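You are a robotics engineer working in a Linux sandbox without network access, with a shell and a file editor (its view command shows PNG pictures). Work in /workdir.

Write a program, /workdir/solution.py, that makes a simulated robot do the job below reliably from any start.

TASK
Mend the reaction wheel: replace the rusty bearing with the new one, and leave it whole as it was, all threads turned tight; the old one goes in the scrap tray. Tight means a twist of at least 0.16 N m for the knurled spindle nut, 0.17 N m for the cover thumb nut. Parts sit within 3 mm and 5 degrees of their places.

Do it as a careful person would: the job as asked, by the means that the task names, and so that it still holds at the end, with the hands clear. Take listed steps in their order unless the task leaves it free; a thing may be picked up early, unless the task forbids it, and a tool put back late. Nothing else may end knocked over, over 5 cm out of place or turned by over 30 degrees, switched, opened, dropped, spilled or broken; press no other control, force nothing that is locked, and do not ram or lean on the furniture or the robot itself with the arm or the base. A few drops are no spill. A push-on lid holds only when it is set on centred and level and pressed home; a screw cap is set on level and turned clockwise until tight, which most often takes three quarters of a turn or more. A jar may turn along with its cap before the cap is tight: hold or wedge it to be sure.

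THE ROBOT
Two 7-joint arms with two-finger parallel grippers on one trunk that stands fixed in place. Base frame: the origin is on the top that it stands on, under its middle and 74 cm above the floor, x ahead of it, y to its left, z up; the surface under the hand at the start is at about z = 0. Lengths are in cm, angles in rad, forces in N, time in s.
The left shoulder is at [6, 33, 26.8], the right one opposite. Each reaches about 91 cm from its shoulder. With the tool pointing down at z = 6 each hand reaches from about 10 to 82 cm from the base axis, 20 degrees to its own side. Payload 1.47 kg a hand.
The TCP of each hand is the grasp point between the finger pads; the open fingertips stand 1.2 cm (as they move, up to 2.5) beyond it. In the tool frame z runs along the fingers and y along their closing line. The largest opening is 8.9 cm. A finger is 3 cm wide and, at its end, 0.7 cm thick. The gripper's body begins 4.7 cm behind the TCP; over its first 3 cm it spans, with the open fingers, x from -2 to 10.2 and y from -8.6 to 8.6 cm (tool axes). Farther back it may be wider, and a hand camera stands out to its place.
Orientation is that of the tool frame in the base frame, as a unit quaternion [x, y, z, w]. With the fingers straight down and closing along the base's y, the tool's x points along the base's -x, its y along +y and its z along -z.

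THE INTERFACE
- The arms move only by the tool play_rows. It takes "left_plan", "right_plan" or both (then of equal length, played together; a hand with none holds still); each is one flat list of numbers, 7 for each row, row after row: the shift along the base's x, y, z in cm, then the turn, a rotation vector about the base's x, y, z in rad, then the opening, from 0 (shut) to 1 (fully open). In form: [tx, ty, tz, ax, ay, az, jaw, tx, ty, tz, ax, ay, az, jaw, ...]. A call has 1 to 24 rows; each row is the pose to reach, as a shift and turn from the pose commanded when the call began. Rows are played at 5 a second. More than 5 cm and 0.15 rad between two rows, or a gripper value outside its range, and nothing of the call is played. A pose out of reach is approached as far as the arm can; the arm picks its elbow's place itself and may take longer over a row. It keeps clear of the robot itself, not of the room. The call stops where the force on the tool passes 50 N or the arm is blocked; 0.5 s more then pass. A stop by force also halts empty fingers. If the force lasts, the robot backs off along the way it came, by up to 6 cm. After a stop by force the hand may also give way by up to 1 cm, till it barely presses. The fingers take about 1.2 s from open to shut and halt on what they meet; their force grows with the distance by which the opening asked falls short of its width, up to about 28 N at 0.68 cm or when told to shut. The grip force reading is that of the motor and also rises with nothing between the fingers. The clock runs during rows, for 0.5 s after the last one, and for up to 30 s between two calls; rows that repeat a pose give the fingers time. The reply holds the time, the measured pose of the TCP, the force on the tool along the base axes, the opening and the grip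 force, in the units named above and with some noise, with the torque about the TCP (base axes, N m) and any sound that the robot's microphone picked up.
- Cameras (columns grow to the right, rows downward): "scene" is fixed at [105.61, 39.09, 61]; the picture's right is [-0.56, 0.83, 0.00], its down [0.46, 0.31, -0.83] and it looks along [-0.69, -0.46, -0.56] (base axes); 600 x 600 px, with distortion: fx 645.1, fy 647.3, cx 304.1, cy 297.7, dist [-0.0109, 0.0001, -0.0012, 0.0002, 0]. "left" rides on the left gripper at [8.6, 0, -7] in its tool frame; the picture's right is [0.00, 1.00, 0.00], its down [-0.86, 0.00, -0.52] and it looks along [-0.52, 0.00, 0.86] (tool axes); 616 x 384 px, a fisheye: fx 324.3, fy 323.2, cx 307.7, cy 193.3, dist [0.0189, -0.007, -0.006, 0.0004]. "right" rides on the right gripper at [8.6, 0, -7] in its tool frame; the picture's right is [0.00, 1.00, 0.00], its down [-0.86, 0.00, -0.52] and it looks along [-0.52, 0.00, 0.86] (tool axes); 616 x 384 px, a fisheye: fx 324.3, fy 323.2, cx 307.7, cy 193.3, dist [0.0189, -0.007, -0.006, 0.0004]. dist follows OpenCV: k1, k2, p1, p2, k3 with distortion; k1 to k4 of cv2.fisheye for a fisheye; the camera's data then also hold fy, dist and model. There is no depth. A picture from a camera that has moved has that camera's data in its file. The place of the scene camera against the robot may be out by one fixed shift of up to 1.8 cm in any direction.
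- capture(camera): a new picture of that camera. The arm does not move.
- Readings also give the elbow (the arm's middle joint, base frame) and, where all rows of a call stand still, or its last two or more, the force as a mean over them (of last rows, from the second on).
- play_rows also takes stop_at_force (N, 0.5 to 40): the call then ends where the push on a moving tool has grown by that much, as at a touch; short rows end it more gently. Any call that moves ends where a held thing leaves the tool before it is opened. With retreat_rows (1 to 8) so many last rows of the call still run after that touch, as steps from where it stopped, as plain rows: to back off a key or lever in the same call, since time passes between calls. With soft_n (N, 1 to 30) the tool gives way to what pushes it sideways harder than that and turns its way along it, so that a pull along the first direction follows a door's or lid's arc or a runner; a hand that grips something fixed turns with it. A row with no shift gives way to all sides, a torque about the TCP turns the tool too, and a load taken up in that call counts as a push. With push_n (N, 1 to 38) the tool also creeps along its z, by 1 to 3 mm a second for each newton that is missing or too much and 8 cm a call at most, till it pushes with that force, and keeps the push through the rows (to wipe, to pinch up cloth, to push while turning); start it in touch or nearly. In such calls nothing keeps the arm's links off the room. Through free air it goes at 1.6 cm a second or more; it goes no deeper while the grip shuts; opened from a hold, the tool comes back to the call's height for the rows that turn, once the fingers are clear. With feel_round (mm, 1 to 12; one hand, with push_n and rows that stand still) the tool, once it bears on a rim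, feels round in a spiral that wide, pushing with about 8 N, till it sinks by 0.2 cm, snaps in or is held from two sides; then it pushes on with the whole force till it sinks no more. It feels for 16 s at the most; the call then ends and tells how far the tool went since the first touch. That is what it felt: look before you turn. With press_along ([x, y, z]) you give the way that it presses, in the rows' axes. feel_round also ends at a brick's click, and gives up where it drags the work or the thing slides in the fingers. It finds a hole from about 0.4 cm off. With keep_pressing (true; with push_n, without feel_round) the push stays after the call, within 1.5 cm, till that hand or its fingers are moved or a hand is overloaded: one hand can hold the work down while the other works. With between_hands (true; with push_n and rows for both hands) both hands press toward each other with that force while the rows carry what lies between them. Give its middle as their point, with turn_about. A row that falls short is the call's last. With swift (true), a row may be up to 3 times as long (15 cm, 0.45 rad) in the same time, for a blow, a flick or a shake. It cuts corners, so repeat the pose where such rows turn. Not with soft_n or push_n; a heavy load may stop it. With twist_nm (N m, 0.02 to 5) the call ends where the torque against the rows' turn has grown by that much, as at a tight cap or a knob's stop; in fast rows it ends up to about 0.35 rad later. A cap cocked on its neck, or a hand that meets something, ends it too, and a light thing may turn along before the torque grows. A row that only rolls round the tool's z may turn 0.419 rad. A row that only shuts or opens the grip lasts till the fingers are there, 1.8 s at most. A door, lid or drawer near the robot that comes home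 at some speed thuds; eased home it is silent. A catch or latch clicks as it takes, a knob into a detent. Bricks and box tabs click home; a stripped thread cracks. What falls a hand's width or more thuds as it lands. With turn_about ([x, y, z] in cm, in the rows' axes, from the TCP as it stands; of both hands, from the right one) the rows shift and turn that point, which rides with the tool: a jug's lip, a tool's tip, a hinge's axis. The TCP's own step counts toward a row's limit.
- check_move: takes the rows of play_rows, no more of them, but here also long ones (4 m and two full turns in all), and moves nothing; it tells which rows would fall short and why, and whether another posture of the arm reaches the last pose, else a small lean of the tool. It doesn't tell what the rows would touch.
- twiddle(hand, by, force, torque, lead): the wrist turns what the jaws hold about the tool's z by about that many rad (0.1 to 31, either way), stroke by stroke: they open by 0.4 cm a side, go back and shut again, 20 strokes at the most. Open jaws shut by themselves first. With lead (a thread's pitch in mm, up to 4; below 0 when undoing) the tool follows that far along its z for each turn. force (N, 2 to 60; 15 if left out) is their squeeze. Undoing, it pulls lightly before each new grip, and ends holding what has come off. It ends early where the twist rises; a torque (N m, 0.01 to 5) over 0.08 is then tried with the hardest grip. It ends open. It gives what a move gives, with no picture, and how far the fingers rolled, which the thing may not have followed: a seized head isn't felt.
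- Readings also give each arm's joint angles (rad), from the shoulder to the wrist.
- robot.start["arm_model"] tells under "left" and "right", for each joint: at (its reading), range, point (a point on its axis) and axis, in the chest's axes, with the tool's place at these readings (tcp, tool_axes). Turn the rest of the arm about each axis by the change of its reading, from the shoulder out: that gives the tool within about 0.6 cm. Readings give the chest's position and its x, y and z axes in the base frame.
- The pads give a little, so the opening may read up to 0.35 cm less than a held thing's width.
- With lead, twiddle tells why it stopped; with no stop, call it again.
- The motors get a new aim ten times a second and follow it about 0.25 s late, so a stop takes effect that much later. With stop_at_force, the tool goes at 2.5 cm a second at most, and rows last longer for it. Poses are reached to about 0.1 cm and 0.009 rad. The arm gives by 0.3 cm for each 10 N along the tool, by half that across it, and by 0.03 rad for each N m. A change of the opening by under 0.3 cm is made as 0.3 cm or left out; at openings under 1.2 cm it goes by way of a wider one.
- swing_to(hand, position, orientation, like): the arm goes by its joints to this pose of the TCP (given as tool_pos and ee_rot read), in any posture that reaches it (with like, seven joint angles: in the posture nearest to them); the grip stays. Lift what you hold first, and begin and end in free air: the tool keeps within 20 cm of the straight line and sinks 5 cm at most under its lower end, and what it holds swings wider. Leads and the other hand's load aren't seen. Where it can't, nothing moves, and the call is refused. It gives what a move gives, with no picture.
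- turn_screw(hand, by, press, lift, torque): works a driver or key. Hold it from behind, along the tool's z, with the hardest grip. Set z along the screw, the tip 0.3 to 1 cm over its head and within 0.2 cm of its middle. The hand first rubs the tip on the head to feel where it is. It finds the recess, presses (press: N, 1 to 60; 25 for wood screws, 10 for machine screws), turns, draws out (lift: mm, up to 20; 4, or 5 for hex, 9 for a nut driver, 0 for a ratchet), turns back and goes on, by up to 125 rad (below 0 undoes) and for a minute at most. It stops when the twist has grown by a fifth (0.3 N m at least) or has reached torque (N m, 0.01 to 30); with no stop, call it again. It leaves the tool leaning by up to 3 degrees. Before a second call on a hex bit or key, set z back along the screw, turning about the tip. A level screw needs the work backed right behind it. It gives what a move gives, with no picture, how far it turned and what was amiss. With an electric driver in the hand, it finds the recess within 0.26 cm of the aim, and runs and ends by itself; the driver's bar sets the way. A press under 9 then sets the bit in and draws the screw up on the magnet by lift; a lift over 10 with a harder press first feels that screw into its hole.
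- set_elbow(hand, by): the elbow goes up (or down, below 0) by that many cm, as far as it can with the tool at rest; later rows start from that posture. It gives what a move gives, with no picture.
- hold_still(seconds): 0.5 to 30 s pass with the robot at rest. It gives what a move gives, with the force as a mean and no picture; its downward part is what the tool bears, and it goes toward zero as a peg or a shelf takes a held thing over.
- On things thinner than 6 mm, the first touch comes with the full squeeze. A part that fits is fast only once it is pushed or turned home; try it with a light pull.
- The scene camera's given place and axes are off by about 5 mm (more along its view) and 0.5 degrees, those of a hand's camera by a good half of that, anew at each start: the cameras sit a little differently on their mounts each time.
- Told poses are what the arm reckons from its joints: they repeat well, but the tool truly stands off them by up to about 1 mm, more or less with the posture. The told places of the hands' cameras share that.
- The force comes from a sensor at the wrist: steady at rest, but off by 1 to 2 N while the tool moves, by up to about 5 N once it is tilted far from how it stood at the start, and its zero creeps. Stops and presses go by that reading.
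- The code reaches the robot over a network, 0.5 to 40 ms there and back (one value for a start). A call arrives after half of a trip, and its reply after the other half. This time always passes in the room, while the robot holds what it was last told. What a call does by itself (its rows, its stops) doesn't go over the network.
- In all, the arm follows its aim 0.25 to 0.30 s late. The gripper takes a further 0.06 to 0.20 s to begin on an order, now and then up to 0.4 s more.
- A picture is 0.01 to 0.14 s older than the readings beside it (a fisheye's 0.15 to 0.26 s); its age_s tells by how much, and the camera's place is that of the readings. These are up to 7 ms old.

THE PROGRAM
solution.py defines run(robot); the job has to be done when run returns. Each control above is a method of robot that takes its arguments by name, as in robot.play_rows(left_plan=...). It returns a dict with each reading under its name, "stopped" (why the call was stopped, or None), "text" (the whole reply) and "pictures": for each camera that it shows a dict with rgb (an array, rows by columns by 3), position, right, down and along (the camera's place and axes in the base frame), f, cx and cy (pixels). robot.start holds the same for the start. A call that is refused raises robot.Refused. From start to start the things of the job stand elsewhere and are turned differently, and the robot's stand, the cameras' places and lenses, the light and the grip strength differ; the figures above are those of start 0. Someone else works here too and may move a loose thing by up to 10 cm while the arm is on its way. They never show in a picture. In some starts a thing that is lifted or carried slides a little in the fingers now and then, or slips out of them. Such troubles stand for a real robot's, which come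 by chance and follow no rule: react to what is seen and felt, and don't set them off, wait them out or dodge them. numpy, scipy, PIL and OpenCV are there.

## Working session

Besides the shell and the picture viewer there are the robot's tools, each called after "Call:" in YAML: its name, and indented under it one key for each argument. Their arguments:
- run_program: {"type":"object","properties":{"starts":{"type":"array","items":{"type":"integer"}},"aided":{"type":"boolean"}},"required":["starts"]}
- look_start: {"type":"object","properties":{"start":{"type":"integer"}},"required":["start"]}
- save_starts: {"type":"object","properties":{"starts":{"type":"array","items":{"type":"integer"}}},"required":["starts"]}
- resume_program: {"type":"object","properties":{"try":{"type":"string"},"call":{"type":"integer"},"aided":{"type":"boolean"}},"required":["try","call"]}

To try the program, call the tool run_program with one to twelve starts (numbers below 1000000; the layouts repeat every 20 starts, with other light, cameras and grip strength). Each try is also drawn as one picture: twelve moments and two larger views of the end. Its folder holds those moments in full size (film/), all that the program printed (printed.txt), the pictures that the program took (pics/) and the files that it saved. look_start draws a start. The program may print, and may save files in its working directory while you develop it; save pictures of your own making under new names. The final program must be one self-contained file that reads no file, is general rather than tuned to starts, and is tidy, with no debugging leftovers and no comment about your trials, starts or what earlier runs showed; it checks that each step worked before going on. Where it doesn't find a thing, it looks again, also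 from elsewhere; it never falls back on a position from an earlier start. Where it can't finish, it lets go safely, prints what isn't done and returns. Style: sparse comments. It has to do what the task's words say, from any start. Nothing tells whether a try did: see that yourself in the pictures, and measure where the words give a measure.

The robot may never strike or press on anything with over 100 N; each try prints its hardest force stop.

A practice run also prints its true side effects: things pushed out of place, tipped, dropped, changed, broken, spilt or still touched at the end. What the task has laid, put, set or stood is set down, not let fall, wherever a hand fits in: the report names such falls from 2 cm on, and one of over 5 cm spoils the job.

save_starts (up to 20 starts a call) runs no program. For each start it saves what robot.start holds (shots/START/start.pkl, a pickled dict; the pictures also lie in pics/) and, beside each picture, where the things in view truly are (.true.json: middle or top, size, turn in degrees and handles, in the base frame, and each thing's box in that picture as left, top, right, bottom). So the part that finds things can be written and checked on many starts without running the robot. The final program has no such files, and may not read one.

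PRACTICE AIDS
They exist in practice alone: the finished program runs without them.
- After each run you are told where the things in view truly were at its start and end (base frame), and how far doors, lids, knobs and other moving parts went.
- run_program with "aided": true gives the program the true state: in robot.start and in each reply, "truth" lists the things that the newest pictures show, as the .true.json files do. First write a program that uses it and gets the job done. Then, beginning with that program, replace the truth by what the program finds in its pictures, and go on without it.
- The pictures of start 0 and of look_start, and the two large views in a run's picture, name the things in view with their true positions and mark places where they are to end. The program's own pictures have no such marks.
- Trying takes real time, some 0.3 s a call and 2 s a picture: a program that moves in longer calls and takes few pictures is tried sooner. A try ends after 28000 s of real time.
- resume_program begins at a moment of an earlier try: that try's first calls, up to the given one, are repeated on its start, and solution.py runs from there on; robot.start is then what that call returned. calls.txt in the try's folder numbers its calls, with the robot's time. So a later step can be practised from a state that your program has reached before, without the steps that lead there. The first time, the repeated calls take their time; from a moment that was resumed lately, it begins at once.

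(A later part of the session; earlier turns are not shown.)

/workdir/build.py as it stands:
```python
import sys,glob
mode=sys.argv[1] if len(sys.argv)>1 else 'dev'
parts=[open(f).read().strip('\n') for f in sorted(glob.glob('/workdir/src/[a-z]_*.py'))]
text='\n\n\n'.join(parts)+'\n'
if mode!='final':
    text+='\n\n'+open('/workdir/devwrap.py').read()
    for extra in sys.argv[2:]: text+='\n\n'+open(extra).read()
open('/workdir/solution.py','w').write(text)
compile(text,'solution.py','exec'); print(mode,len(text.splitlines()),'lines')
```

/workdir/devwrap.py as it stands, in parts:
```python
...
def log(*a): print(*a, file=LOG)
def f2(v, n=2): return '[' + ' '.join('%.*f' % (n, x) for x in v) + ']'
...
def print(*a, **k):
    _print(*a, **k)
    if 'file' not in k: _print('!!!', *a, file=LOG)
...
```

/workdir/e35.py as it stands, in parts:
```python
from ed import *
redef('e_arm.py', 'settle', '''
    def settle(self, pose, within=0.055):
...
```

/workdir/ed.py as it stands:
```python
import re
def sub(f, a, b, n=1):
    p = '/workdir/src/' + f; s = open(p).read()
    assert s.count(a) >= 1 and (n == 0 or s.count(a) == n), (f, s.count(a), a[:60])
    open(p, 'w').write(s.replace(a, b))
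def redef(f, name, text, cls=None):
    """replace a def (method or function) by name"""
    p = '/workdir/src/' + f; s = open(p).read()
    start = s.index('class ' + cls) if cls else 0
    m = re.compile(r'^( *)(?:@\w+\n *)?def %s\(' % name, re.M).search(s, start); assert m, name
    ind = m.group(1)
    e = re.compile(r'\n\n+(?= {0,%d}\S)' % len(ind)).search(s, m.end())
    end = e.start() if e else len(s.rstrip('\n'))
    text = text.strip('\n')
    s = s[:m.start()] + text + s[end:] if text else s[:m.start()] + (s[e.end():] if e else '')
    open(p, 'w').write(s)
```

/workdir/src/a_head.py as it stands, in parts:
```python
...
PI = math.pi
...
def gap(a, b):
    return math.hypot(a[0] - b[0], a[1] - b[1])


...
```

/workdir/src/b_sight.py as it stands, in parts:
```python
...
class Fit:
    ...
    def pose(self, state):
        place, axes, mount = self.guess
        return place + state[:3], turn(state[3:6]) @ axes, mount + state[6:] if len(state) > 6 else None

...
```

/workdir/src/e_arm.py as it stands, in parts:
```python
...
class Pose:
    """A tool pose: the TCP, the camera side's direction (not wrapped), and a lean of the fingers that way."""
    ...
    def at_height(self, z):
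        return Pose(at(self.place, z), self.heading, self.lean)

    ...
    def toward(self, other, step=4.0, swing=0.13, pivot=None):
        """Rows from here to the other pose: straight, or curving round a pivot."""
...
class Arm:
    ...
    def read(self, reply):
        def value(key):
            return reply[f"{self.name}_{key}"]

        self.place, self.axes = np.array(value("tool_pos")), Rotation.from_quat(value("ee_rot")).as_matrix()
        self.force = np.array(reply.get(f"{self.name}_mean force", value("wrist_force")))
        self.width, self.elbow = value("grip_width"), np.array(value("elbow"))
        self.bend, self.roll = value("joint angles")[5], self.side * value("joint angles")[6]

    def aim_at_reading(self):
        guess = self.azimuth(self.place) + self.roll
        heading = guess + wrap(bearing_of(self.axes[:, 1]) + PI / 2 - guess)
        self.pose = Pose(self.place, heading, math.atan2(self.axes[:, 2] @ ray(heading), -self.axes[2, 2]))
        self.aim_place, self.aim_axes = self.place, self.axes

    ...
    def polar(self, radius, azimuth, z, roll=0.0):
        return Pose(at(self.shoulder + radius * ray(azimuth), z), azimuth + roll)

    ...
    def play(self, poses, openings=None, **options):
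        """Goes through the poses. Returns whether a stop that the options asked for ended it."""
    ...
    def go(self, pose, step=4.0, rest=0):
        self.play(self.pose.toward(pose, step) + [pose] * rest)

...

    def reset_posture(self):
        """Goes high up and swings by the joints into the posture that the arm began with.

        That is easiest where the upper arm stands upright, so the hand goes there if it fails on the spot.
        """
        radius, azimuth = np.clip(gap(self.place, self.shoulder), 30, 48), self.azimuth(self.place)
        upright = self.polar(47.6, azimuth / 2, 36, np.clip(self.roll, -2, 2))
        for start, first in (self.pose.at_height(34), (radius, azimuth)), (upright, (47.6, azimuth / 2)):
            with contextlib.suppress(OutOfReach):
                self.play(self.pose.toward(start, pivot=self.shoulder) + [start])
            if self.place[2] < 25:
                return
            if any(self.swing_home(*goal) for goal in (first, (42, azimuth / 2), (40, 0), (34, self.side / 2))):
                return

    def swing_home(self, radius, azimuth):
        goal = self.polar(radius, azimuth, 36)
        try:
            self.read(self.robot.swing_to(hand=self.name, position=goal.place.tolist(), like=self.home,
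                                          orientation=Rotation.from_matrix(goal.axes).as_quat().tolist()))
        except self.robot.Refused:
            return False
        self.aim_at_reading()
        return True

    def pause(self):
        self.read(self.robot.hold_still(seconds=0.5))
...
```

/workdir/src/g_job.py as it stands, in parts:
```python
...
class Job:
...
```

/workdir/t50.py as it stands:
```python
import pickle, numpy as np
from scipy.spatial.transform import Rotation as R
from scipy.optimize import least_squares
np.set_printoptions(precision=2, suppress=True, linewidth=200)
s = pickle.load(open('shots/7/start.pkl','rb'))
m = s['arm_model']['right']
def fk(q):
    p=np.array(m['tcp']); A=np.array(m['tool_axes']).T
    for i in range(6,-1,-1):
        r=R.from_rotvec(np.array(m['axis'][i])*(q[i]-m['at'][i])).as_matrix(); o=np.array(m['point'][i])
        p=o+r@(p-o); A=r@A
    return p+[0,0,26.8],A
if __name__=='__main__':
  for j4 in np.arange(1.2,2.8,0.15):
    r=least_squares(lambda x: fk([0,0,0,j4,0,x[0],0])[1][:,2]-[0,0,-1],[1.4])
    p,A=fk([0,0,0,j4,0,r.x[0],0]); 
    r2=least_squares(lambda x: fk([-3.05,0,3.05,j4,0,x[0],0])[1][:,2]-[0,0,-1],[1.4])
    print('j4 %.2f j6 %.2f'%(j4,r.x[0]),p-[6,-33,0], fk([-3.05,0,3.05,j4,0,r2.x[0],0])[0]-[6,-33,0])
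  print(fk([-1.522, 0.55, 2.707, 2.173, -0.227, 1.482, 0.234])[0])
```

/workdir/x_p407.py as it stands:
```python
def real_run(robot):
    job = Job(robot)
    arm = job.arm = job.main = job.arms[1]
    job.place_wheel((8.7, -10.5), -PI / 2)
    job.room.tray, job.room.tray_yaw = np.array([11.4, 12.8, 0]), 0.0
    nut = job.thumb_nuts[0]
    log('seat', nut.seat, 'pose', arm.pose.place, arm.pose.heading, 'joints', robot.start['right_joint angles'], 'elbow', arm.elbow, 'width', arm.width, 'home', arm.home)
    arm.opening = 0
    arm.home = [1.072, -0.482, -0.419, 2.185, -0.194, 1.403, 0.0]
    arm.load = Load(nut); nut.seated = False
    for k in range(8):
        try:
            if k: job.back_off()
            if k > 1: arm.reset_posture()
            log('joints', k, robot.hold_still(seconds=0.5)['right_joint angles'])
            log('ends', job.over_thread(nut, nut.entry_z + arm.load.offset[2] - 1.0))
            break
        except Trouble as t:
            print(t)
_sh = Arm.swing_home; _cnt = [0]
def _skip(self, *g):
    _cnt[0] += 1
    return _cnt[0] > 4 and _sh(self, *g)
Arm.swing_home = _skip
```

```bash
cd /workdir && cat > e36.py <<'E'
from ed import *
redef('e_arm.py', 'reset_posture', '''
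    def reset_posture(self):
        """Goes high up and swings by the joints into the posture that the arm began with.

        Where that fails on the spot, it starts from where the shoulder or the wrist is straight.
        """
        radius, azimuth = np.clip(gap(self.place, self.shoulder), 30, 41), self.azimuth(self.place)
        straight = self.polar(47.6, azimuth / 2, 36, np.clip(self.roll, -2, 2))
        for start in self.pose.at_height(34), straight:
            with contextlib.suppress(OutOfReach):
                self.play(self.pose.toward(start, pivot=self.shoulder) + [start])
            goals = [(radius, self.azimuth(self.place)), (41, azimuth / 2), (40, 0), (34, self.side / 2)]
            if self.place[2] < 25 or any(self.swing_home(*goal) for goal in goals):
                return
''')
redef('e_arm.py', 'swing_home', '''
    def swing_home(self, radius, azimuth):
        goal = self.polar(radius, azimuth, 36)
        try:
            self.read(self.robot.swing_to(hand=self.name, position=goal.place.tolist(), like=self.home,
                                          orientation=Rotation.from_matrix(goal.axes).as_quat().tolist()))
        except self.robot.Refused:
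            return False
        self.aim_at_reading()
        return self.bend > 0 and abs(self.swivel) < PI / 2
''')
sub('e_arm.py', '''        self.bend, self.roll = value("joint angles")[5], self.side * value("joint angles")[6]
''', '''        joints = value("joint angles")
        self.swivel, self.bend, self.roll = joints[2], joints[5], self.side * joints[6]
''')
E
python3 e36.py && python3 build.py dev x_p407.py
```

```text
dev 2387 lines
```

Call:
resume_program:
  try: "051_start407"
  call: 803

```text
start 407: the program ran to its end; ended at 1299 s after 128 calls; force stops 0; side effects: rw nut0 is still touched; picture: runs/056_start407/film.png
truly, at the start (base frame, cm): new bearing middle [20.0, -13.2, 0.7], turned -2.0 degrees; domed wheel cover middle [8.7, -10.5, 6.9], turned 90.0 degrees; cover thumb nut middle [8.7, -17.3, 6.6], turned 90.0 degrees; cover thumb nut middle [8.7, -3.7, 6.6], turned 90.0 degrees; scrap top [11.4, 12.7, 0.4], turned -145.0 degrees; scrap tray middle [11.4, 12.7, 1.3], turned -145.0 degrees
truly, at the end (base frame, cm): domed wheel cover middle [8.8, -10.5, 6.9], turned 90.0 degrees; cover thumb nut middle [53.5, -32.1, 34.0], turned -128.0 degrees; cover thumb nut middle [8.7, -3.7, 6.6], turned 108.0 degrees; rusty bearing middle [11.6, 12.7, 1.1], turned 159.0 degrees; scrap top [11.4, 12.8, 0.4], turned -145.0 degrees
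no way to get the hand there
no way to get the hand there
no way to get the hand there
no way to get the hand there
no way to get the hand there
no way to get the hand there
no way to get the hand there
no way to get the hand there
```

```bash
cd /workdir && cut -c1-300 runs/056_start407/log.txt | awk '!/ check /{print} / check /{c++; if (c%7==1) print}' | tail -n 12; grep -n "reset_posture\|STEP" runs/046_start350/log.txt | cut -c1-150 | head -n 60
```

```text
114 swing_to swing_home<reset_posture REFUSED it found no way there; nothing moved
115 swing_to swing_home<reset_posture REFUSED it found no way there; nothing moved
116 1297 r reset_posture 2  [53.60 -32.11 35.90] h-0.21 l0.002 F[0.1 0.4 -0.9] T[-0.08 0.02 0.00] w2.41 j0.23 e56   
117 swing_to swing_home<reset_posture REFUSED it found no way there; nothing moved
118 swing_to swing_home<reset_posture REFUSED it found no way there; nothing moved
119 swing_to swing_home<reset_posture REFUSED it found no way there; nothing moved
120 swing_to swing_home<reset_posture REFUSED it found no way there; nothing moved
121 1299 r  hold  [53.60 -32.09 35.88] h-0.21 l0.002 F[-0.0 0.5 -1.0] T[-0.10 -0.01 0.00] w2.41 j0.23 e56   
joints 7 [-1.798, 0.005, 1.82, 1.667, -0.005, 1.478, 0.234]
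122 check can_follow<reachable<best_pose right hand would fall short: row 9 (row 9: the arm would meet the robot's body; short by 3.5 cm and 0.0 rad; another posture of the arm reaches the last pose)
!!! no way to get the hand there
END calls 128 real 78 cpu 2
39:=== STEP put_aside thumb nut call 55 real 134 cpu 13
102:=== STEP put_aside thumb nut call 134 real 538 cpu 26
167:=== STEP put_aside cover call 215 real 918 cpu 41
188:=== STEP put_aside spindle nut call 237 real 970 cpu 44
255:=== STEP put_aside flywheel call 319 real 1167 cpu 62
334:=== STEP scrap rusty bearing call 425 real 1288 cpu 71
397:=== STEP put_on new bearing call 499 real 1362 cpu 86
477:=== STEP put_on flywheel call 597 real 1534 cpu 104
501:=== STEP put_on spindle nut call 623 real 1565 cpu 105
640:796 1184 l reset_posture<straighten<back_ 6  [34.01 32.68 33.99] h-1.24 l0.002 F[0.9 -0.2 -0.1] T[0.00 0.16 -0.01] w2.67 j1.44 e54   
641:797 swing_to reset_posture<straighten<back_ REFUSED it found no way there; nothing moved
642:798 swing_to reset_posture<straighten<back_ REFUSED it found no way there; nothing moved
643:799 swing_to reset_posture<straighten<back_ REFUSED it found no way there; nothing moved
644:800 swing_to reset_posture<straighten<back_ REFUSED it found no way there; nothing moved
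```

```bash
cd /workdir && cut -c1-260 runs/056_start407/log.txt | grep -v " check " | sed -n 9,40p; cat > t51.py <<'E'
from t50 import *
def path(a,b):
    a,b=np.array(a),np.array(b)
    for t in np.linspace(0,1,9):
        p,A=fk(a+(b-a)*t); print('  ',p,'tilt %.2f'%np.arccos(-A[2,2]))
def ik(goal,az,like):
    T=np.array([[-np.cos(az),-np.sin(az),0],[-np.sin(az),np.cos(az),0],[0,0,-1]]).T
    T=R.from_euler('z',az).as_matrix()@np.diag([1,-1,-1.])
    r=least_squares(lambda q: np.r_[fk(q)[0]-goal, 30*R.from_matrix(fk(q)[1]@T.T).as_rotvec(), 0.05*(q-like)],like); return r.x
home=np.array([1.072, -0.482, -0.419, 2.185, -0.194, 1.403, 0.0])
q=ik([46,-33,36],0,home); print(q); path([-1.798, 0.005, 1.82, 1.667, -0.005, 1.478, 0.234],q)
q=ik([23.3,-4.38,36],1.03,home); print(q); path([-1.522, 0.55, 2.707, 2.173, -0.227, 1.482, 0.234],q)
E
python3 t51.py
```

```text
!!! no way to get the hand there
19 1270 r back_off 1  [23.30 -4.38 12.88] h1.03 l0.002 F[-0.3 0.5 -1.0] T[-0.07 -0.03 0.00] w2.41 j0.19 e55   
20 1272 r reset_posture 7  [23.26 -4.36 33.93] h1.03 l0.004 F[0.1 0.7 -1.1] T[-0.12 0.01 0.02] w2.41 j0.24 e54   
21 1275 r reset_posture 9  [47.50 -9.58 35.92] h0.32 l0.002 F[-0.3 0.4 -0.9] T[-0.07 -0.04 0.01] w2.41 j0.20 e56   
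22 swing_to swing_home<reset_posture REFUSED it found no way there; nothing moved
23 swing_to swing_home<reset_posture REFUSED it found no way there; nothing moved
24 swing_to swing_home<reset_posture REFUSED it found no way there; nothing moved
25 swing_to swing_home<reset_posture REFUSED it found no way there; nothing moved
26 1276 r  hold  [47.47 -9.57 35.91] h0.32 l0.002 F[-0.1 0.2 -0.6] T[-0.04 -0.01 0.01] w2.41 j0.20 e56   
joints 2 [-1.656, 0.005, 2.173, 1.669, -0.005, 1.475, 0.199]
!!! no way to get the hand there
34 1277 r back_off 1  [47.47 -9.56 35.92] h0.32 l0.002 F[-0.1 0.2 -0.6] T[-0.05 0.01 0.01] w2.41 j0.20 e56   
35 1278 r reset_posture 2  [47.43 -9.56 33.90] h0.32 l0.002 F[0.0 0.8 -1.0] T[-0.13 0.01 0.01] w2.41 j0.21 e56   
36 swing_to swing_home<reset_posture REFUSED it found no way there; nothing moved
37 swing_to swing_home<reset_posture REFUSED it found no way there; nothing moved
38 swing_to swing_home<reset_posture REFUSED it found no way there; nothing moved
39 swing_to swing_home<reset_posture REFUSED it found no way there; nothing moved
40 1280 r reset_posture 5  [52.06 -20.87 35.89] h0.06 l0.007 F[0.0 0.5 -0.9] T[-0.09 0.01 0.00] w2.41 j0.20 e56   
41 swing_to swing_home<reset_posture REFUSED it found no way there; nothing moved
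42 swing_to swing_home<reset_posture REFUSED it found no way there; nothing moved
43 swing_to swing_home<reset_posture REFUSED it found no way there; nothing moved
44 swing_to swing_home<reset_posture REFUSED it found no way there; nothing moved
45 1281 r  hold  [52.05 -20.83 35.88] h0.06 l0.008 F[0.0 0.4 -0.8] T[-0.09 0.01 0.00] w2.41 j0.20 e56   
joints 3 [-1.709, -0.007, 1.965, 1.662, 0.003, 1.484, 0.197]
!!! no way to get the hand there
53 1282 r back_off 1  [52.05 -20.83 35.88] h0.06 l0.008 F[0.1 0.4 -0.8] T[-0.07 0.01 0.00] w2.41 j0.20 e56   
54 1283 r reset_posture 2  [51.99 -20.83 33.92] h0.06 l0.008 F[-0.2 0.6 -1.0] T[-0.11 -0.01 0.01] w2.41 j0.21 e56   
55 swing_to swing_home<reset_posture REFUSED it found no way there; nothing moved
56 swing_to swing_home<reset_posture REFUSED it found no way there; nothing moved
57 swing_to swing_home<reset_posture REFUSED it found no way there; nothing moved
58 swing_to swing_home<reset_posture REFUSED it found no way there; nothing moved
59 1284 r reset_posture 3  [53.23 -26.80 35.95] h-0.07 l0.006 F[-0.4 0.3 -1.2] T[-0.06 -0.04 0.01] w2.41 j0.20 e56   
[ 0.83 -0.35 -0.68  1.93 -0.22  1.5   0.2 ]
   [ 53.59 -32.11  35.88] tilt 0.00
   [ 52.83 -31.64  34.59] tilt 0.08
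   [ 51.85 -31.3   34.63] tilt 0.14
   [ 50.69 -31.13  35.69] tilt 0.19
   [ 49.39 -31.16  37.24] tilt 0.20
   [ 48.08 -31.49  38.64] tilt 0.20
   [ 46.98 -32.07  39.22] tilt 0.16
   [ 46.28 -32.7   38.45] tilt 0.09
   [ 46. -33.  36.] tilt nan
[ 1.26 -0.49 -0.17  2.12 -0.08  1.51  0.08]
   [23.27 -4.34 33.93] tilt 0.01
   [22.64 -3.08 27.17] tilt 0.22
   [21.98 -3.12 21.62] tilt 0.38
   [22.16 -3.86 18.54] tilt 0.48
   [23.09 -4.33 18.54] tilt 0.52
   [23.99 -4.12 21.44] tilt 0.48
   [24.16 -3.65 26.31] tilt 0.38
   [23.69 -3.68 31.71] tilt 0.21
   [23.3  -4.38 36.  ] tilt nan/workdir/t51.py:5: RuntimeWarning: invalid value encountered in arccos
  p,A=fk(a+(b-a)*t); print('  ',p,'tilt %.2f'%np.arccos(-A[2,2]))
```

```bash
cd /workdir && cat > x_sw.py <<'E'
def real_run(robot):
    job = Job(robot)
    arm = job.arm = job.main = job.arms[1]
    arm.opening = 0
    J = lambda: np.array(robot._r.hold_still(seconds=0.5)['right_joint angles'])
    arm.go(arm.pose.at_height(34))
    def swing(r, az, like, z=36):
        goal = arm.polar(r, az, z)
        t = time.time()
        try:
            o = robot._r.swing_to(hand='right', position=goal.place.tolist(), like=[float(v) for v in like], orientation=Rotation.from_matrix(goal.axes).as_quat().tolist())
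            arm.read(o); arm.aim_at_reading()
            log('OK  ', r, az, f2(like), '->', f2(o['right_joint angles']), '%.1fs' % (time.time() - t), o['time_s'], o['text'][:120].replace('\n', ' ')); return True
        except robot.Refused as e:
            log('NO  ', r, az, f2(like), str(e)[:60], '%.1fs' % (time.time() - t)); return False
    swing(40, 0.5, J())
    for k in range(8):
        q = J(); q[0] += 0.5; q[2] -= 0.5; q[1] = -0.1
        if abs(q[2]) < 0.3: break
        for r in (46, 44, 41):
            if swing(r, 0.5, q): break
    home = [1.072, -0.482, -0.419, 2.185, -0.194, 1.403, 0.0]
    for r, az in ((41, 0.5), (40, 0), (34, -0.5), (36, 0.5)):
        swing(r, az, home)
E
python3 build.py dev x_sw.py
```

```text
dev 2387 lines
```

Call:
resume_program:
  try: "051_start407"
  call: 803

```text
start 407: the program ran to its end; ended at 1278 s after 37 calls; force stops 0; side effects: rw nut0 is still touched; picture: runs/057_start407/film.png
truly, at the start (base frame, cm): new bearing middle [20.0, -13.2, 0.7], turned -2.0 degrees; domed wheel cover middle [8.7, -10.5, 6.9], turned 90.0 degrees; cover thumb nut middle [8.7, -17.3, 6.6], turned 90.0 degrees; cover thumb nut middle [8.7, -3.7, 6.6], turned 90.0 degrees; scrap top [11.4, 12.7, 0.4], turned -145.0 degrees; scrap tray middle [11.4, 12.7, 1.3], turned -145.0 degrees
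truly, at the end (base frame, cm): domed wheel cover middle [8.8, -10.5, 6.9], turned 90.0 degrees; cover thumb nut middle [46.3, -11.0, 34.1], turned -87.0 degrees; cover thumb nut middle [8.7, -3.7, 6.6], turned 108.0 degrees; rusty bearing middle [11.6, 12.7, 1.1], turned 159.0 degrees; scrap top [11.4, 12.8, 0.4], turned -145.0 degrees
```

```bash
cd /workdir && cut -c1-260 runs/057_start407/log.txt
```

```text
1 1264 r  7  [23.28 -4.33 33.90] h1.03 l0.006 F[0.2 0.4 -0.8] T[-0.08 0.04 0.00] w2.41 j0.23 e54   
OK   40 0.5 [-1.52 0.55 2.71 2.17 -0.23 1.48 0.23] -> [-1.62 0.42 2.34 1.92 -0.29 1.52 0.27] 1.8s 1267.1 time_s: 1267.1 left_tool_pos: [29.01, 52.32, 37.99] left_ee_rot: [0.94, 0.342, -0.001, -0.001] left_wrist_force: [-0.1, 
OK   46 0.5 [-1.12 -0.10 1.84 1.92 -0.29 1.52 0.27] -> [-1.41 0.15 2.00 1.72 -0.14 1.49 0.11] 2.4s 1270.1 time_s: 1270.1 left_tool_pos: [29.01, 52.31, 37.99] left_ee_rot: [0.94, 0.342, -0.001, -0.001] left_wrist_force: [-0.1, 
NO   46 0.5 [-0.91 -0.10 1.50 1.72 -0.14 1.49 0.11] it found no way there; nothing moved 0.3s
NO   44 0.5 [-0.91 -0.10 1.50 1.72 -0.14 1.49 0.11] it found no way there; nothing moved 0.3s
NO   41 0.5 [-0.91 -0.10 1.50 1.72 -0.14 1.49 0.11] it found no way there; nothing moved 0.3s
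NO   46 0.5 [-0.91 -0.10 1.50 1.72 -0.14 1.49 0.11] it found no way there; nothing moved 0.2s
NO   44 0.5 [-0.91 -0.10 1.50 1.72 -0.14 1.49 0.11] it found no way there; nothing moved 0.2s
NO   41 0.5 [-0.91 -0.10 1.50 1.72 -0.14 1.49 0.11] it found no way there; nothing moved 0.2s
NO   46 0.5 [-0.91 -0.10 1.50 1.72 -0.14 1.49 0.11] it found no way there; nothing moved 0.2s
NO   44 0.5 [-0.91 -0.10 1.50 1.72 -0.14 1.49 0.11] it found no way there; nothing moved 0.2s
NO   41 0.5 [-0.91 -0.10 1.50 1.72 -0.14 1.49 0.11] it found no way there; nothing moved 0.3s
NO   46 0.5 [-0.91 -0.10 1.50 1.72 -0.14 1.49 0.11] it found no way there; nothing moved 0.2s
NO   44 0.5 [-0.91 -0.10 1.50 1.72 -0.14 1.49 0.11] it found no way there; nothing moved 0.2s
NO   41 0.5 [-0.91 -0.10 1.50 1.72 -0.14 1.49 0.11] it found no way there; nothing moved 0.2s
NO   46 0.5 [-0.91 -0.10 1.50 1.72 -0.14 1.49 0.11] it found no way there; nothing moved 0.2s
NO   44 0.5 [-0.91 -0.10 1.50 1.72 -0.14 1.49 0.11] it found no way there; nothing moved 0.3s
NO   41 0.5 [-0.91 -0.10 1.50 1.72 -0.14 1.49 0.11] it found no way there; nothing moved 0.3s
NO   46 0.5 [-0.91 -0.10 1.50 1.72 -0.14 1.49 0.11] it found no way there; nothing moved 0.2s
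NO   44 0.5 [-0.91 -0.10 1.50 1.72 -0.14 1.49 0.11] it found no way there; nothing moved 0.3s
NO   41 0.5 [-0.91 -0.10 1.50 1.72 -0.14 1.49 0.11] it found no way there; nothing moved 0.2s
NO   46 0.5 [-0.91 -0.10 1.50 1.72 -0.14 1.49 0.11] it found no way there; nothing moved 0.2s
NO   44 0.5 [-0.91 -0.10 1.50 1.72 -0.14 1.49 0.11] it found no way there; nothing moved 0.3s
NO   41 0.5 [-0.91 -0.10 1.50 1.72 -0.14 1.49 0.11] it found no way there; nothing moved 0.3s
NO   41 0.5 [1.07 -0.48 -0.42 2.19 -0.19 1.40 0.00] it found no way there; nothing moved 0.4s
NO   40 0 [1.07 -0.48 -0.42 2.19 -0.19 1.40 0.00] it found no way there; nothing moved 0.5s
NO   34 -0.5 [1.07 -0.48 -0.42 2.19 -0.19 1.40 0.00] it found no way there; nothing moved 0.5s
NO   36 0.5 [1.07 -0.48 -0.42 2.19 -0.19 1.40 0.00] it found no way there; nothing moved 0.4s
END calls 1 real 22 cpu 1
```

```bash
cd /workdir && cat > x_sw.py <<'E'
def real_run(robot):
    job = Job(robot)
    arm = job.arm = job.main = job.arms[1]
    arm.opening = 0
    J = lambda: np.array(robot._r.hold_still(seconds=0.5)['right_joint angles'])
    arm.go(arm.pose.at_height(34))
    def swing(r, az, like, z=36):
        goal = arm.polar(r, az, z)
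        t = time.time()
        try:
            o = robot._r.swing_to(hand='right', position=goal.place.tolist(), like=[float(v) for v in like], orientation=Rotation.from_matrix(goal.axes).as_quat().tolist())
            arm.read(o); arm.aim_at_reading()
            log('OK  ', r, az, f2(like), '->', f2(o['right_joint angles']), '%.1fs' % (time.time() - t), o['time_s']); return True
        except robot.Refused as e:
            log('NO  ', r, az, f2(like), str(e)[:60], '%.1fs' % (time.time() - t)); return False
    def rows(r, az, z=36):
        goal = arm.polar(r, az, z)
        arm.play(arm.pose.toward(goal, pivot=arm.shoulder) + [goal]); log('rows', r, az, f2(J()))
    home = [1.072, -0.482, -0.419, 2.185, -0.194, 1.403, 0.0]
    for rep, az in enumerate((0.5, 0.0, 0.5, -0.3)):
        rows(36, az); rows(58, az)
        if not any(swing(r, az, home) for r in (40, 36, 40, 36, 30, 30)): break
        rows(58, az)
        if not any(swing(r, az, [az - 2.4, 0.5, 2.5, 2.1, 0, 1.5, 0]) for r in (40, 36, 40, 36, 30, 30)): break
E
python3 build.py dev x_sw.py
```

```text
dev 2387 lines
```

Call:
resume_program:
  try: "051_start407"
  call: 803

```text
start 407: the program ran to its end; ended at 1337 s after 50 calls; force stops 0; side effects: rw nut0 is still touched; picture: runs/058_start407/film.png
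truly, at the start (base frame, cm): new bearing middle [20.0, -13.2, 0.7], turned -2.0 degrees; domed wheel cover middle [8.7, -10.5, 6.9], turned 90.0 degrees; cover thumb nut middle [8.7, -17.3, 6.6], turned 90.0 degrees; cover thumb nut middle [8.7, -3.7, 6.6], turned 90.0 degrees; scrap top [11.4, 12.7, 0.4], turned -145.0 degrees; scrap tray middle [11.4, 12.7, 1.3], turned -145.0 degrees
truly, at the end (base frame, cm): domed wheel cover middle [8.8, -10.5, 6.9], turned 90.0 degrees; cover thumb nut middle [34.5, -41.8, 34.3], turned -122.0 degrees; cover thumb nut middle [8.7, -3.7, 6.6], turned 108.0 degrees; rusty bearing middle [11.6, 12.7, 1.1], turned 159.0 degrees; scrap top [11.4, 12.8, 0.4], turned -145.0 degrees
```

```bash
cd /workdir && cut -c1-260 runs/058_start407/log.txt | grep -v "^[0-9]"
```

```text
rows 36 0.5 [-1.74 0.54 2.48 2.04 -0.32 1.55 0.33]
rows 58 0.5 [-2.06 -0.55 2.21 1.11 0.43 1.67 -0.23]
NO   40 0.5 [1.07 -0.48 -0.42 2.19 -0.19 1.40 0.00] it found no way there; nothing moved 0.7s
NO   36 0.5 [1.07 -0.48 -0.42 2.19 -0.19 1.40 0.00] it found no way there; nothing moved 0.7s
NO   40 0.5 [1.07 -0.48 -0.42 2.19 -0.19 1.40 0.00] it found no way there; nothing moved 0.6s
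NO   36 0.5 [1.07 -0.48 -0.42 2.19 -0.19 1.40 0.00] it found no way there; nothing moved 0.7s
OK   30 0.5 [1.07 -0.48 -0.42 2.19 -0.19 1.40 0.00] -> [0.95 -0.63 -0.30 2.19 -0.18 1.56 0.21] 4.9s 1274.4
rows 58 0.5 [0.80 0.44 -0.45 1.11 0.18 1.62 -0.10]
NO   40 0.5 [-1.90 0.50 2.50 2.10 0.00 1.50 0.00] it found no way there; nothing moved 0.3s
OK   36 0.5 [-1.90 0.50 2.50 2.10 0.00 1.50 0.00] -> [-1.88 0.50 2.57 2.04 -0.26 1.52 0.26] 4.6s 1282.1
rows 36 0.0 [-2.13 0.59 2.42 2.03 -0.37 1.57 0.38]
rows 58 0.0 [-2.52 -0.60 2.09 1.09 0.52 1.71 -0.27]
NO   40 0.0 [1.07 -0.48 -0.42 2.19 -0.19 1.40 0.00] it found no way there; nothing moved 0.8s
NO   36 0.0 [1.07 -0.48 -0.42 2.19 -0.19 1.40 0.00] it found no way there; nothing moved 0.7s
NO   40 0.0 [1.07 -0.48 -0.42 2.19 -0.19 1.40 0.00] it found no way there; nothing moved 0.7s
NO   36 0.0 [1.07 -0.48 -0.42 2.19 -0.19 1.40 0.00] it found no way there; nothing moved 0.7s
OK   30 0.0 [1.07 -0.48 -0.42 2.19 -0.19 1.40 0.00] -> [0.72 -0.70 -0.47 2.18 -0.29 1.60 0.34] 7.0s 1292.6
rows 58 0.0 [0.51 0.50 -0.80 1.12 0.36 1.65 -0.19]
OK   40 0.0 [-2.40 0.50 2.50 2.10 0.00 1.50 0.00] -> [-2.32 0.35 2.47 1.93 -0.21 1.49 0.20] 7.9s 1300.5
rows 36 0.5 [-2.04 0.45 2.68 2.04 -0.20 1.51 0.20]
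rows 58 0.5 [-2.22 -0.47 2.50 1.11 0.27 1.64 -0.15]
NO   40 0.5 [1.07 -0.48 -0.42 2.19 -0.19 1.40 0.00] it found no way there; nothing moved 0.4s
NO   36 0.5 [1.07 -0.48 -0.42 2.19 -0.19 1.40 0.00] it found no way there; nothing moved 0.5s
NO   40 0.5 [1.07 -0.48 -0.42 2.19 -0.19 1.40 0.00] it found no way there; nothing moved 0.7s
NO   36 0.5 [1.07 -0.48 -0.42 2.19 -0.19 1.40 0.00] it found no way there; nothing moved 0.7s
OK   30 0.5 [1.07 -0.48 -0.42 2.19 -0.19 1.40 0.00] -> [0.95 -0.63 -0.30 2.19 -0.18 1.57 0.20] 7.3s 1311.2
rows 58 0.5 [0.80 0.44 -0.44 1.12 0.18 1.62 -0.10]
OK   40 0.5 [-1.90 0.50 2.50 2.10 0.00 1.50 0.00] -> [-1.83 0.35 2.48 1.93 -0.21 1.49 0.20] 5.2s 1318.9
rows 36 -0.3 [-2.29 0.65 2.35 2.02 -0.45 1.62 0.45]
rows 58 -0.3 [-0.94 0.61 1.09 1.10 -0.54 1.70 0.28]
OK   40 -0.3 [1.07 -0.48 -0.42 2.19 -0.19 1.40 0.00] -> [0.66 -0.40 -0.77 1.93 -0.27 1.51 0.25] 3.5s 1328.6
rows 58 -0.3 [0.27 0.55 -0.92 1.10 0.43 1.68 -0.22]
NO   40 -0.3 [-2.70 0.50 2.50 2.10 0.00 1.50 0.00] it found no way there; nothing moved 0.2s
NO   36 -0.3 [-2.70 0.50 2.50 2.10 0.00 1.50 0.00] it found no way there; nothing moved 0.3s
NO   40 -0.3 [-2.70 0.50 2.50 2.10 0.00 1.50 0.00] it found no way there; nothing moved 0.3s
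NO   36 -0.3 [-2.70 0.50 2.50 2.10 0.00 1.50 0.00] it found no way there; nothing moved 0.3s
OK   30 -0.3 [-2.70 0.50 2.50 2.10 0.00 1.50 0.00] -> [-2.72 0.70 2.67 2.18 -0.29 1.61 0.34] 7.0s 1336.8
END calls 13 real 108 cpu 1
```

```bash
cd /workdir && cat > e37.py <<'E'
from ed import *
redef('e_arm.py', 'reset_posture', '''
    def reset_posture(self):
        """Goes high up and swings by the joints into the posture it began with: on the spot, else from far out."""
        for start in self.pose.at_height(34), self.polar(58, -0.3 * self.side, 36):
            with contextlib.suppress(OutOfReach):
                self.play(self.pose.toward(start, pivot=self.shoulder) + [start])
            azimuth = self.azimuth(self.place)
            goals = itertools.product((30, 35, 41), (azimuth, azimuth / 2, self.side / 2))
            if self.place[2] < 25 or any(self.swing_home(*goal) for goal in goals):
                return
''')
E
python3 e37.py; cat > x_sw.py <<'E'
def real_run(robot):
    job = Job(robot)
    arm = job.arm = job.main = job.arms[1]
    arm.opening = 0
    arm.home = [1.072, -0.482, -0.419, 2.185, -0.194, 1.403, 0.0]
    J = lambda: np.array(robot._r.hold_still(seconds=0.5)['right_joint angles'])
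    def swing(r, az, like, z=36):
        goal = arm.polar(r, az, z)
        try:
            o = robot._r.swing_to(hand='right', position=goal.place.tolist(), like=[float(v) for v in like], orientation=Rotation.from_matrix(goal.axes).as_quat().tolist())
            arm.read(o); arm.aim_at_reading()
            log('OK  ', r, az, f2(like), '->', f2(o['right_joint angles'])); return True
        except robot.Refused as e:
            return False
    def rows(r, az, z=36, roll=0, lean=0):
        goal = arm.polar(r, az, z, roll); goal.lean = lean
        with contextlib.suppress(OutOfReach): arm.play(arm.pose.toward(goal, pivot=arm.shoulder) + [goal])
        log('rows', r, az, roll, lean, f2(J()), 'heading', arm.pose.heading)
    arm.reset_posture(); log('RESET', f2(J()))
    for az in (0.5, -0.2):
        rows(58, az)
        any(swing(r, az, [az - 2.4, 0.5, 2.5, 2.1, 0, 1.5, 0]) for r in (30, 30, 36, 30, 30))
        rows(38, az + 0.3, 20)
        arm.reset_posture(); log('RESET', f2(J()))
    for az, s in ((0.3, 1), (0.0, -1), (0.5, 1)):
        rows(40, az, 20); rows(48, az, 18, 0.25 * s, 0.9); rows(48, az, 18, -0.25 * s, 1.3); rows(48, az, 18, -1.0 * s, 0.9); rows(44, az, 20, -0.5 * s, 0)
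        if arm.bend > 0:
            any(swing(r, az, [az, -0.3, 0, 2.0, 2.9 * s, -1.3, -2.9 * s], z) for r, z in [(40, 20), (30, 36), (36, 25), (45, 25)] * 5)
        arm.reset_posture(); log('RESET', f2(J()))
E
python3 build.py dev x_sw.py
```

```text
dev 2388 lines
```

Call:
resume_program:
  try: "051_start407"
  call: 803

```text
start 407: the program ran to its end; ended at 1376 s after 143 calls; force stops 0; side effects: rw nut0 is still touched; picture: runs/059_start407/film.png
truly, at the start (base frame, cm): new bearing middle [20.0, -13.2, 0.7], turned -2.0 degrees; domed wheel cover middle [8.7, -10.5, 6.9], turned 90.0 degrees; cover thumb nut middle [8.7, -17.3, 6.6], turned 90.0 degrees; cover thumb nut middle [8.7, -3.7, 6.6], turned 90.0 degrees; scrap top [11.4, 12.7, 0.4], turned -145.0 degrees; scrap tray middle [11.4, 12.7, 1.3], turned -145.0 degrees
truly, at the end (base frame, cm): domed wheel cover middle [8.8, -10.5, 6.9], turned 90.0 degrees; cover thumb nut middle [44.8, -12.0, 32.1], turned -116.0 degrees; cover thumb nut middle [8.7, -3.7, 6.6], turned 108.0 degrees; rusty bearing middle [11.6, 12.7, 1.1], turned 159.0 degrees; scrap top [11.4, 12.8, 0.4], turned -145.0 degrees
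```

```bash
cd /workdir && cut -c1-150 runs/059_start407/log.txt | grep -v "^[0-9]* [0-9]* r rows" | sed 's/^[0-9]* swing_to.*/refused/' | uniq -c
```

```text
      1 1 1264 r reset_posture 8  [23.30 -4.30 33.94] h1.03 l0.004 F[0.2 0.3 -0.9] T[-0.07 0.04 0.01] w2.41 j0.23 e54   
      1 refused
      1 3 1269 r swing_home<reset_posture swin posit=[32.12111243389943, -18.24576382134321, 36.0] like=[1.072, -0.482, -0.419, 2.185, -0.194, 1.403, 0.0] ori
      1 RESET [0.95 -0.63 -0.30 2.19 -0.17 1.56 0.20]
      1 rows 58 0.5 0 0 [0.80 0.43 -0.44 1.12 0.18 1.62 -0.10] heading 0.5
      1 OK   36 0.5 [-1.90 0.50 2.50 2.10 0.00 1.50 0.00] -> [-1.88 0.50 2.57 2.04 -0.26 1.53 0.27]
      1 rows 38 0.8 0 0 [-1.72 0.32 2.56 2.40 -0.20 1.02 0.17] heading 0.8
      1 6 1283 r reset_posture 5  [32.52 -5.72 33.98] h0.80 l0.002 F[0.5 0.3 -1.2] T[-0.06 0.08 0.01] w2.41 j0.17 e55   
      9 refused
      1 16 1286 r reset_posture 10  [61.49 -15.85 35.96] h0.30 l0.006 F[0.1 0.4 -0.9] T[-0.08 0.04 0.01] w2.41 j-0.21 e50   
      1 17 1290 r swing_home<reset_posture swin posit=[34.662291195276765, -24.14149767527489, 36.0] like=[1.072, -0.482, -0.419, 2.185, -0.194, 1.403, 0.0] o
      1 RESET [0.85 -0.65 -0.36 2.19 -0.22 1.57 0.26]
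      1 rows 58 -0.2 0 0 [0.32 0.52 -0.84 1.11 0.39 1.66 -0.21] heading -0.2
      1 OK   36 -0.2 [-2.60 0.50 2.50 2.10 0.00 1.50 0.00] -> [-2.55 0.50 2.55 2.04 -0.27 1.53 0.27]
      1 rows 38 0.09999999999999998 0 0 [-2.29 0.35 2.45 2.40 -0.27 1.03 0.22] heading 0.09999999999999998
      1 20 1304 r reset_posture 5  [43.77 -29.25 33.97] h0.10 l0.004 F[-0.4 0.2 -0.9] T[-0.06 -0.05 0.00] w2.41 j0.21 e55   
      9 refused
      1 30 1307 r reset_posture 7  [61.38 -15.95 36.11] h0.30 l0.007 F[-0.1 0.0 -1.3] T[-0.02 0.00 0.00] w2.41 j-0.16 e51   
      1 31 1312 r swing_home<reset_posture swin posit=[34.671914629137845, -24.172695116886956, 36.0] like=[1.072, -0.482, -0.419, 2.185, -0.194, 1.403, 0.0] 
      1 RESET [0.85 -0.65 -0.37 2.19 -0.22 1.58 0.26]
      1 rows 40 0.3 0 0 [0.88 -0.23 -0.55 2.34 -0.14 1.01 0.12] heading 0.3
      1 rows 48 0.3 0.25 0.9 [1.62 -0.29 -1.49 2.77 -0.29 -0.44 -0.22] heading 0.55
      1 rows 48 0.3 -0.25 1.3 [2.82 -0.69 -2.21 2.68 0.51 -1.55 -0.49] heading 0.04999999999999999
      1 rows 48 0.3 -1.0 0.9 [3.06 -0.83 -2.04 1.99 1.52 -1.60 -0.71] heading -0.7
      1 rows 44 0.3 -0.5 0 [2.62 -0.98 -1.61 1.65 2.16 -1.49 -1.86] heading -0.2
      1 37 1331 r reset_posture 5  [48.06 -19.93 34.02] h-0.19 l0.004 F[-0.2 0.1 -0.9] T[-0.03 -0.01 0.00] w2.41 j-2.24 e49   
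      9 refused
      1 47 1332 r reset_posture 5  [49.52 -19.48 34.13] h-0.14 l0.010 F[0.2 0.6 -1.2] T[-0.10 0.03 0.01] w2.41 j-2.42 e48  REACH 
      9 refused
      1 RESET [3.06 -0.60 -2.35 1.03 2.72 -1.65 -2.42]
      1 rows 40 0.0 0 0 [2.29 -0.55 -1.94 1.78 2.60 -1.20 -2.64] heading 0.0
      1 rows 48 0.0 -0.25 0.9 [1.77 0.48 -1.59 2.37 2.66 0.01 -2.03] heading -0.25
      1 rows 48 0.0 0.25 1.3 [1.72 0.56 -1.78 2.75 2.63 1.04 -2.38] heading 0.25
      1 rows 48 0.0 1.0 0.9 [1.13 0.42 -1.56 2.33 1.46 1.31 -2.24] heading 1.0
      1 rows 44 0.0 0.5 0 [1.45 0.94 -1.80 2.12 0.91 1.42 -1.19] heading 0.5
      1 62 1352 r reset_posture 5  [50.00 -33.02 34.02] h0.50 l0.006 F[0.1 0.5 -1.0] T[-0.09 0.03 0.01] w2.41 j-1.11 e48   
      4 refused
      1 67 1355 r swing_home<reset_posture swin posit=[40.999999096074504, -33.007954544838235, 36.0] like=[1.072, -0.482, -0.419, 2.185, -0.194, 1.403, 0.0] 
      1 RESET [0.74 -0.52 -0.55 2.07 -0.26 1.54 0.27]
      1 rows 40 0.5 0 0 [0.97 -0.22 -0.45 2.34 -0.11 1.00 0.09] heading 0.5
      1 rows 48 0.5 0.25 0.9 [1.82 -0.33 -1.46 2.78 -0.17 -0.42 -0.33] heading 0.75
      1 rows 48 0.5 -0.25 1.3 [3.00 -0.70 -2.19 2.68 0.51 -1.55 -0.50] heading 0.25
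      1 rows 48 0.5 -1.0 0.9 [3.06 -0.88 -1.92 2.33 1.13 -1.66 -0.70] heading -0.17240569247936044
      1 rows 44 0.5 -0.5 0 [2.81 -0.98 -1.61 1.65 2.17 -1.49 -1.86] heading 0.0
      1 73 1373 r reset_posture 5  [44.58 -11.97 33.98] h0.00 l0.006 F[0.2 0.6 -1.2] T[-0.11 0.02 0.00] w2.41 j-2.24 e49   
      9 refused
      1 83 1374 r reset_posture 6  [44.84 -12.05 33.95] h0.00 l0.006 F[0.1 0.7 -0.9] T[-0.13 0.03 0.00] w2.41 j-2.25 e49  REACH 
      9 refused
      1 RESET [3.06 -0.63 -2.02 1.16 2.58 -1.66 -2.25]
      1 END calls 92 real 155 cpu 1
```

```bash
cd /workdir && cat > e38.py <<'E'
from ed import *
redef('e_arm.py', 'reset_posture', '''
    def reset_posture(self):
        """Goes high up and swings by the joints into the posture it began with.

        Where that fails on the spot, it starts from far out or, with the wrist bent backward, from leaning outward.
        """
        far = self.polar(58, -0.3 * self.side, 36)
        leaning = Pose(self.polar(52, 0, 30).place, 0, 1.5)
        for start in self.pose.at_height(34), far if self.bend > 0 else leaning:
            with contextlib.suppress(OutOfReach):
                self.play(self.pose.toward(start, pivot=self.shoulder) + [start])
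            azimuth = self.azimuth(self.place)
            goals = itertools.product((30, 35, 41), (azimuth, azimuth / 2, self.side / 2))
            if self.place[2] < 25 or any(self.swing_home(*goal) for goal in goals):
                return
''')
E
python3 e38.py; python3 - <<'E'
s=open('/workdir/x_sw.py').read()
s=s[:s.index("    for az in (0.5, -0.2):")]+'''
    for az, s in ((0.3, 1), (0.0, -1), (0.5, 1), (0.8, -1), (-0.3, 1)):
        rows(40, az, 20); rows(48, az, 18, 0.25 * s, 0.9); rows(48, az, 18, -0.25 * s, 1.3); rows(48, az, 18, -1.0 * s, 0.9); rows(44, az, 20, -0.5 * s, 0)
        arm.reset_posture(); log('RESET', f2(J()))
        if arm.bend < 0 or arm.pose.lean > 0.2: arm.reset_posture(); log('RESET2', f2(J()))
'''
open('/workdir/x_sw.py','w').write(s)
E
python3 build.py dev x_sw.py
```

```text
dev 2388 lines
```

Call:
resume_program:
  try: "051_start407"
  call: 803

```text
start 407: the program ran to its end; ended at 1420 s after 189 calls; force stops 0; side effects: rw nut0 is still touched; picture: runs/060_start407/film.png
truly, at the start (base frame, cm): new bearing middle [20.0, -13.2, 0.7], turned -2.0 degrees; domed wheel cover middle [8.7, -10.5, 6.9], turned 90.0 degrees; cover thumb nut middle [8.7, -17.3, 6.6], turned 90.0 degrees; cover thumb nut middle [8.7, -3.7, 6.6], turned 90.0 degrees; scrap top [11.4, 12.7, 0.4], turned -145.0 degrees; scrap tray middle [11.4, 12.7, 1.3], turned -145.0 degrees
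truly, at the end (base frame, cm): domed wheel cover middle [8.8, -10.5, 6.9], turned 90.0 degrees; cover thumb nut middle [34.1, -24.3, 35.3], turned -88.0 degrees; cover thumb nut middle [8.7, -3.7, 6.6], turned 108.0 degrees; rusty bearing middle [11.6, 12.7, 1.1], turned 159.0 degrees; scrap top [11.4, 12.8, 0.4], turned -145.0 degrees
```

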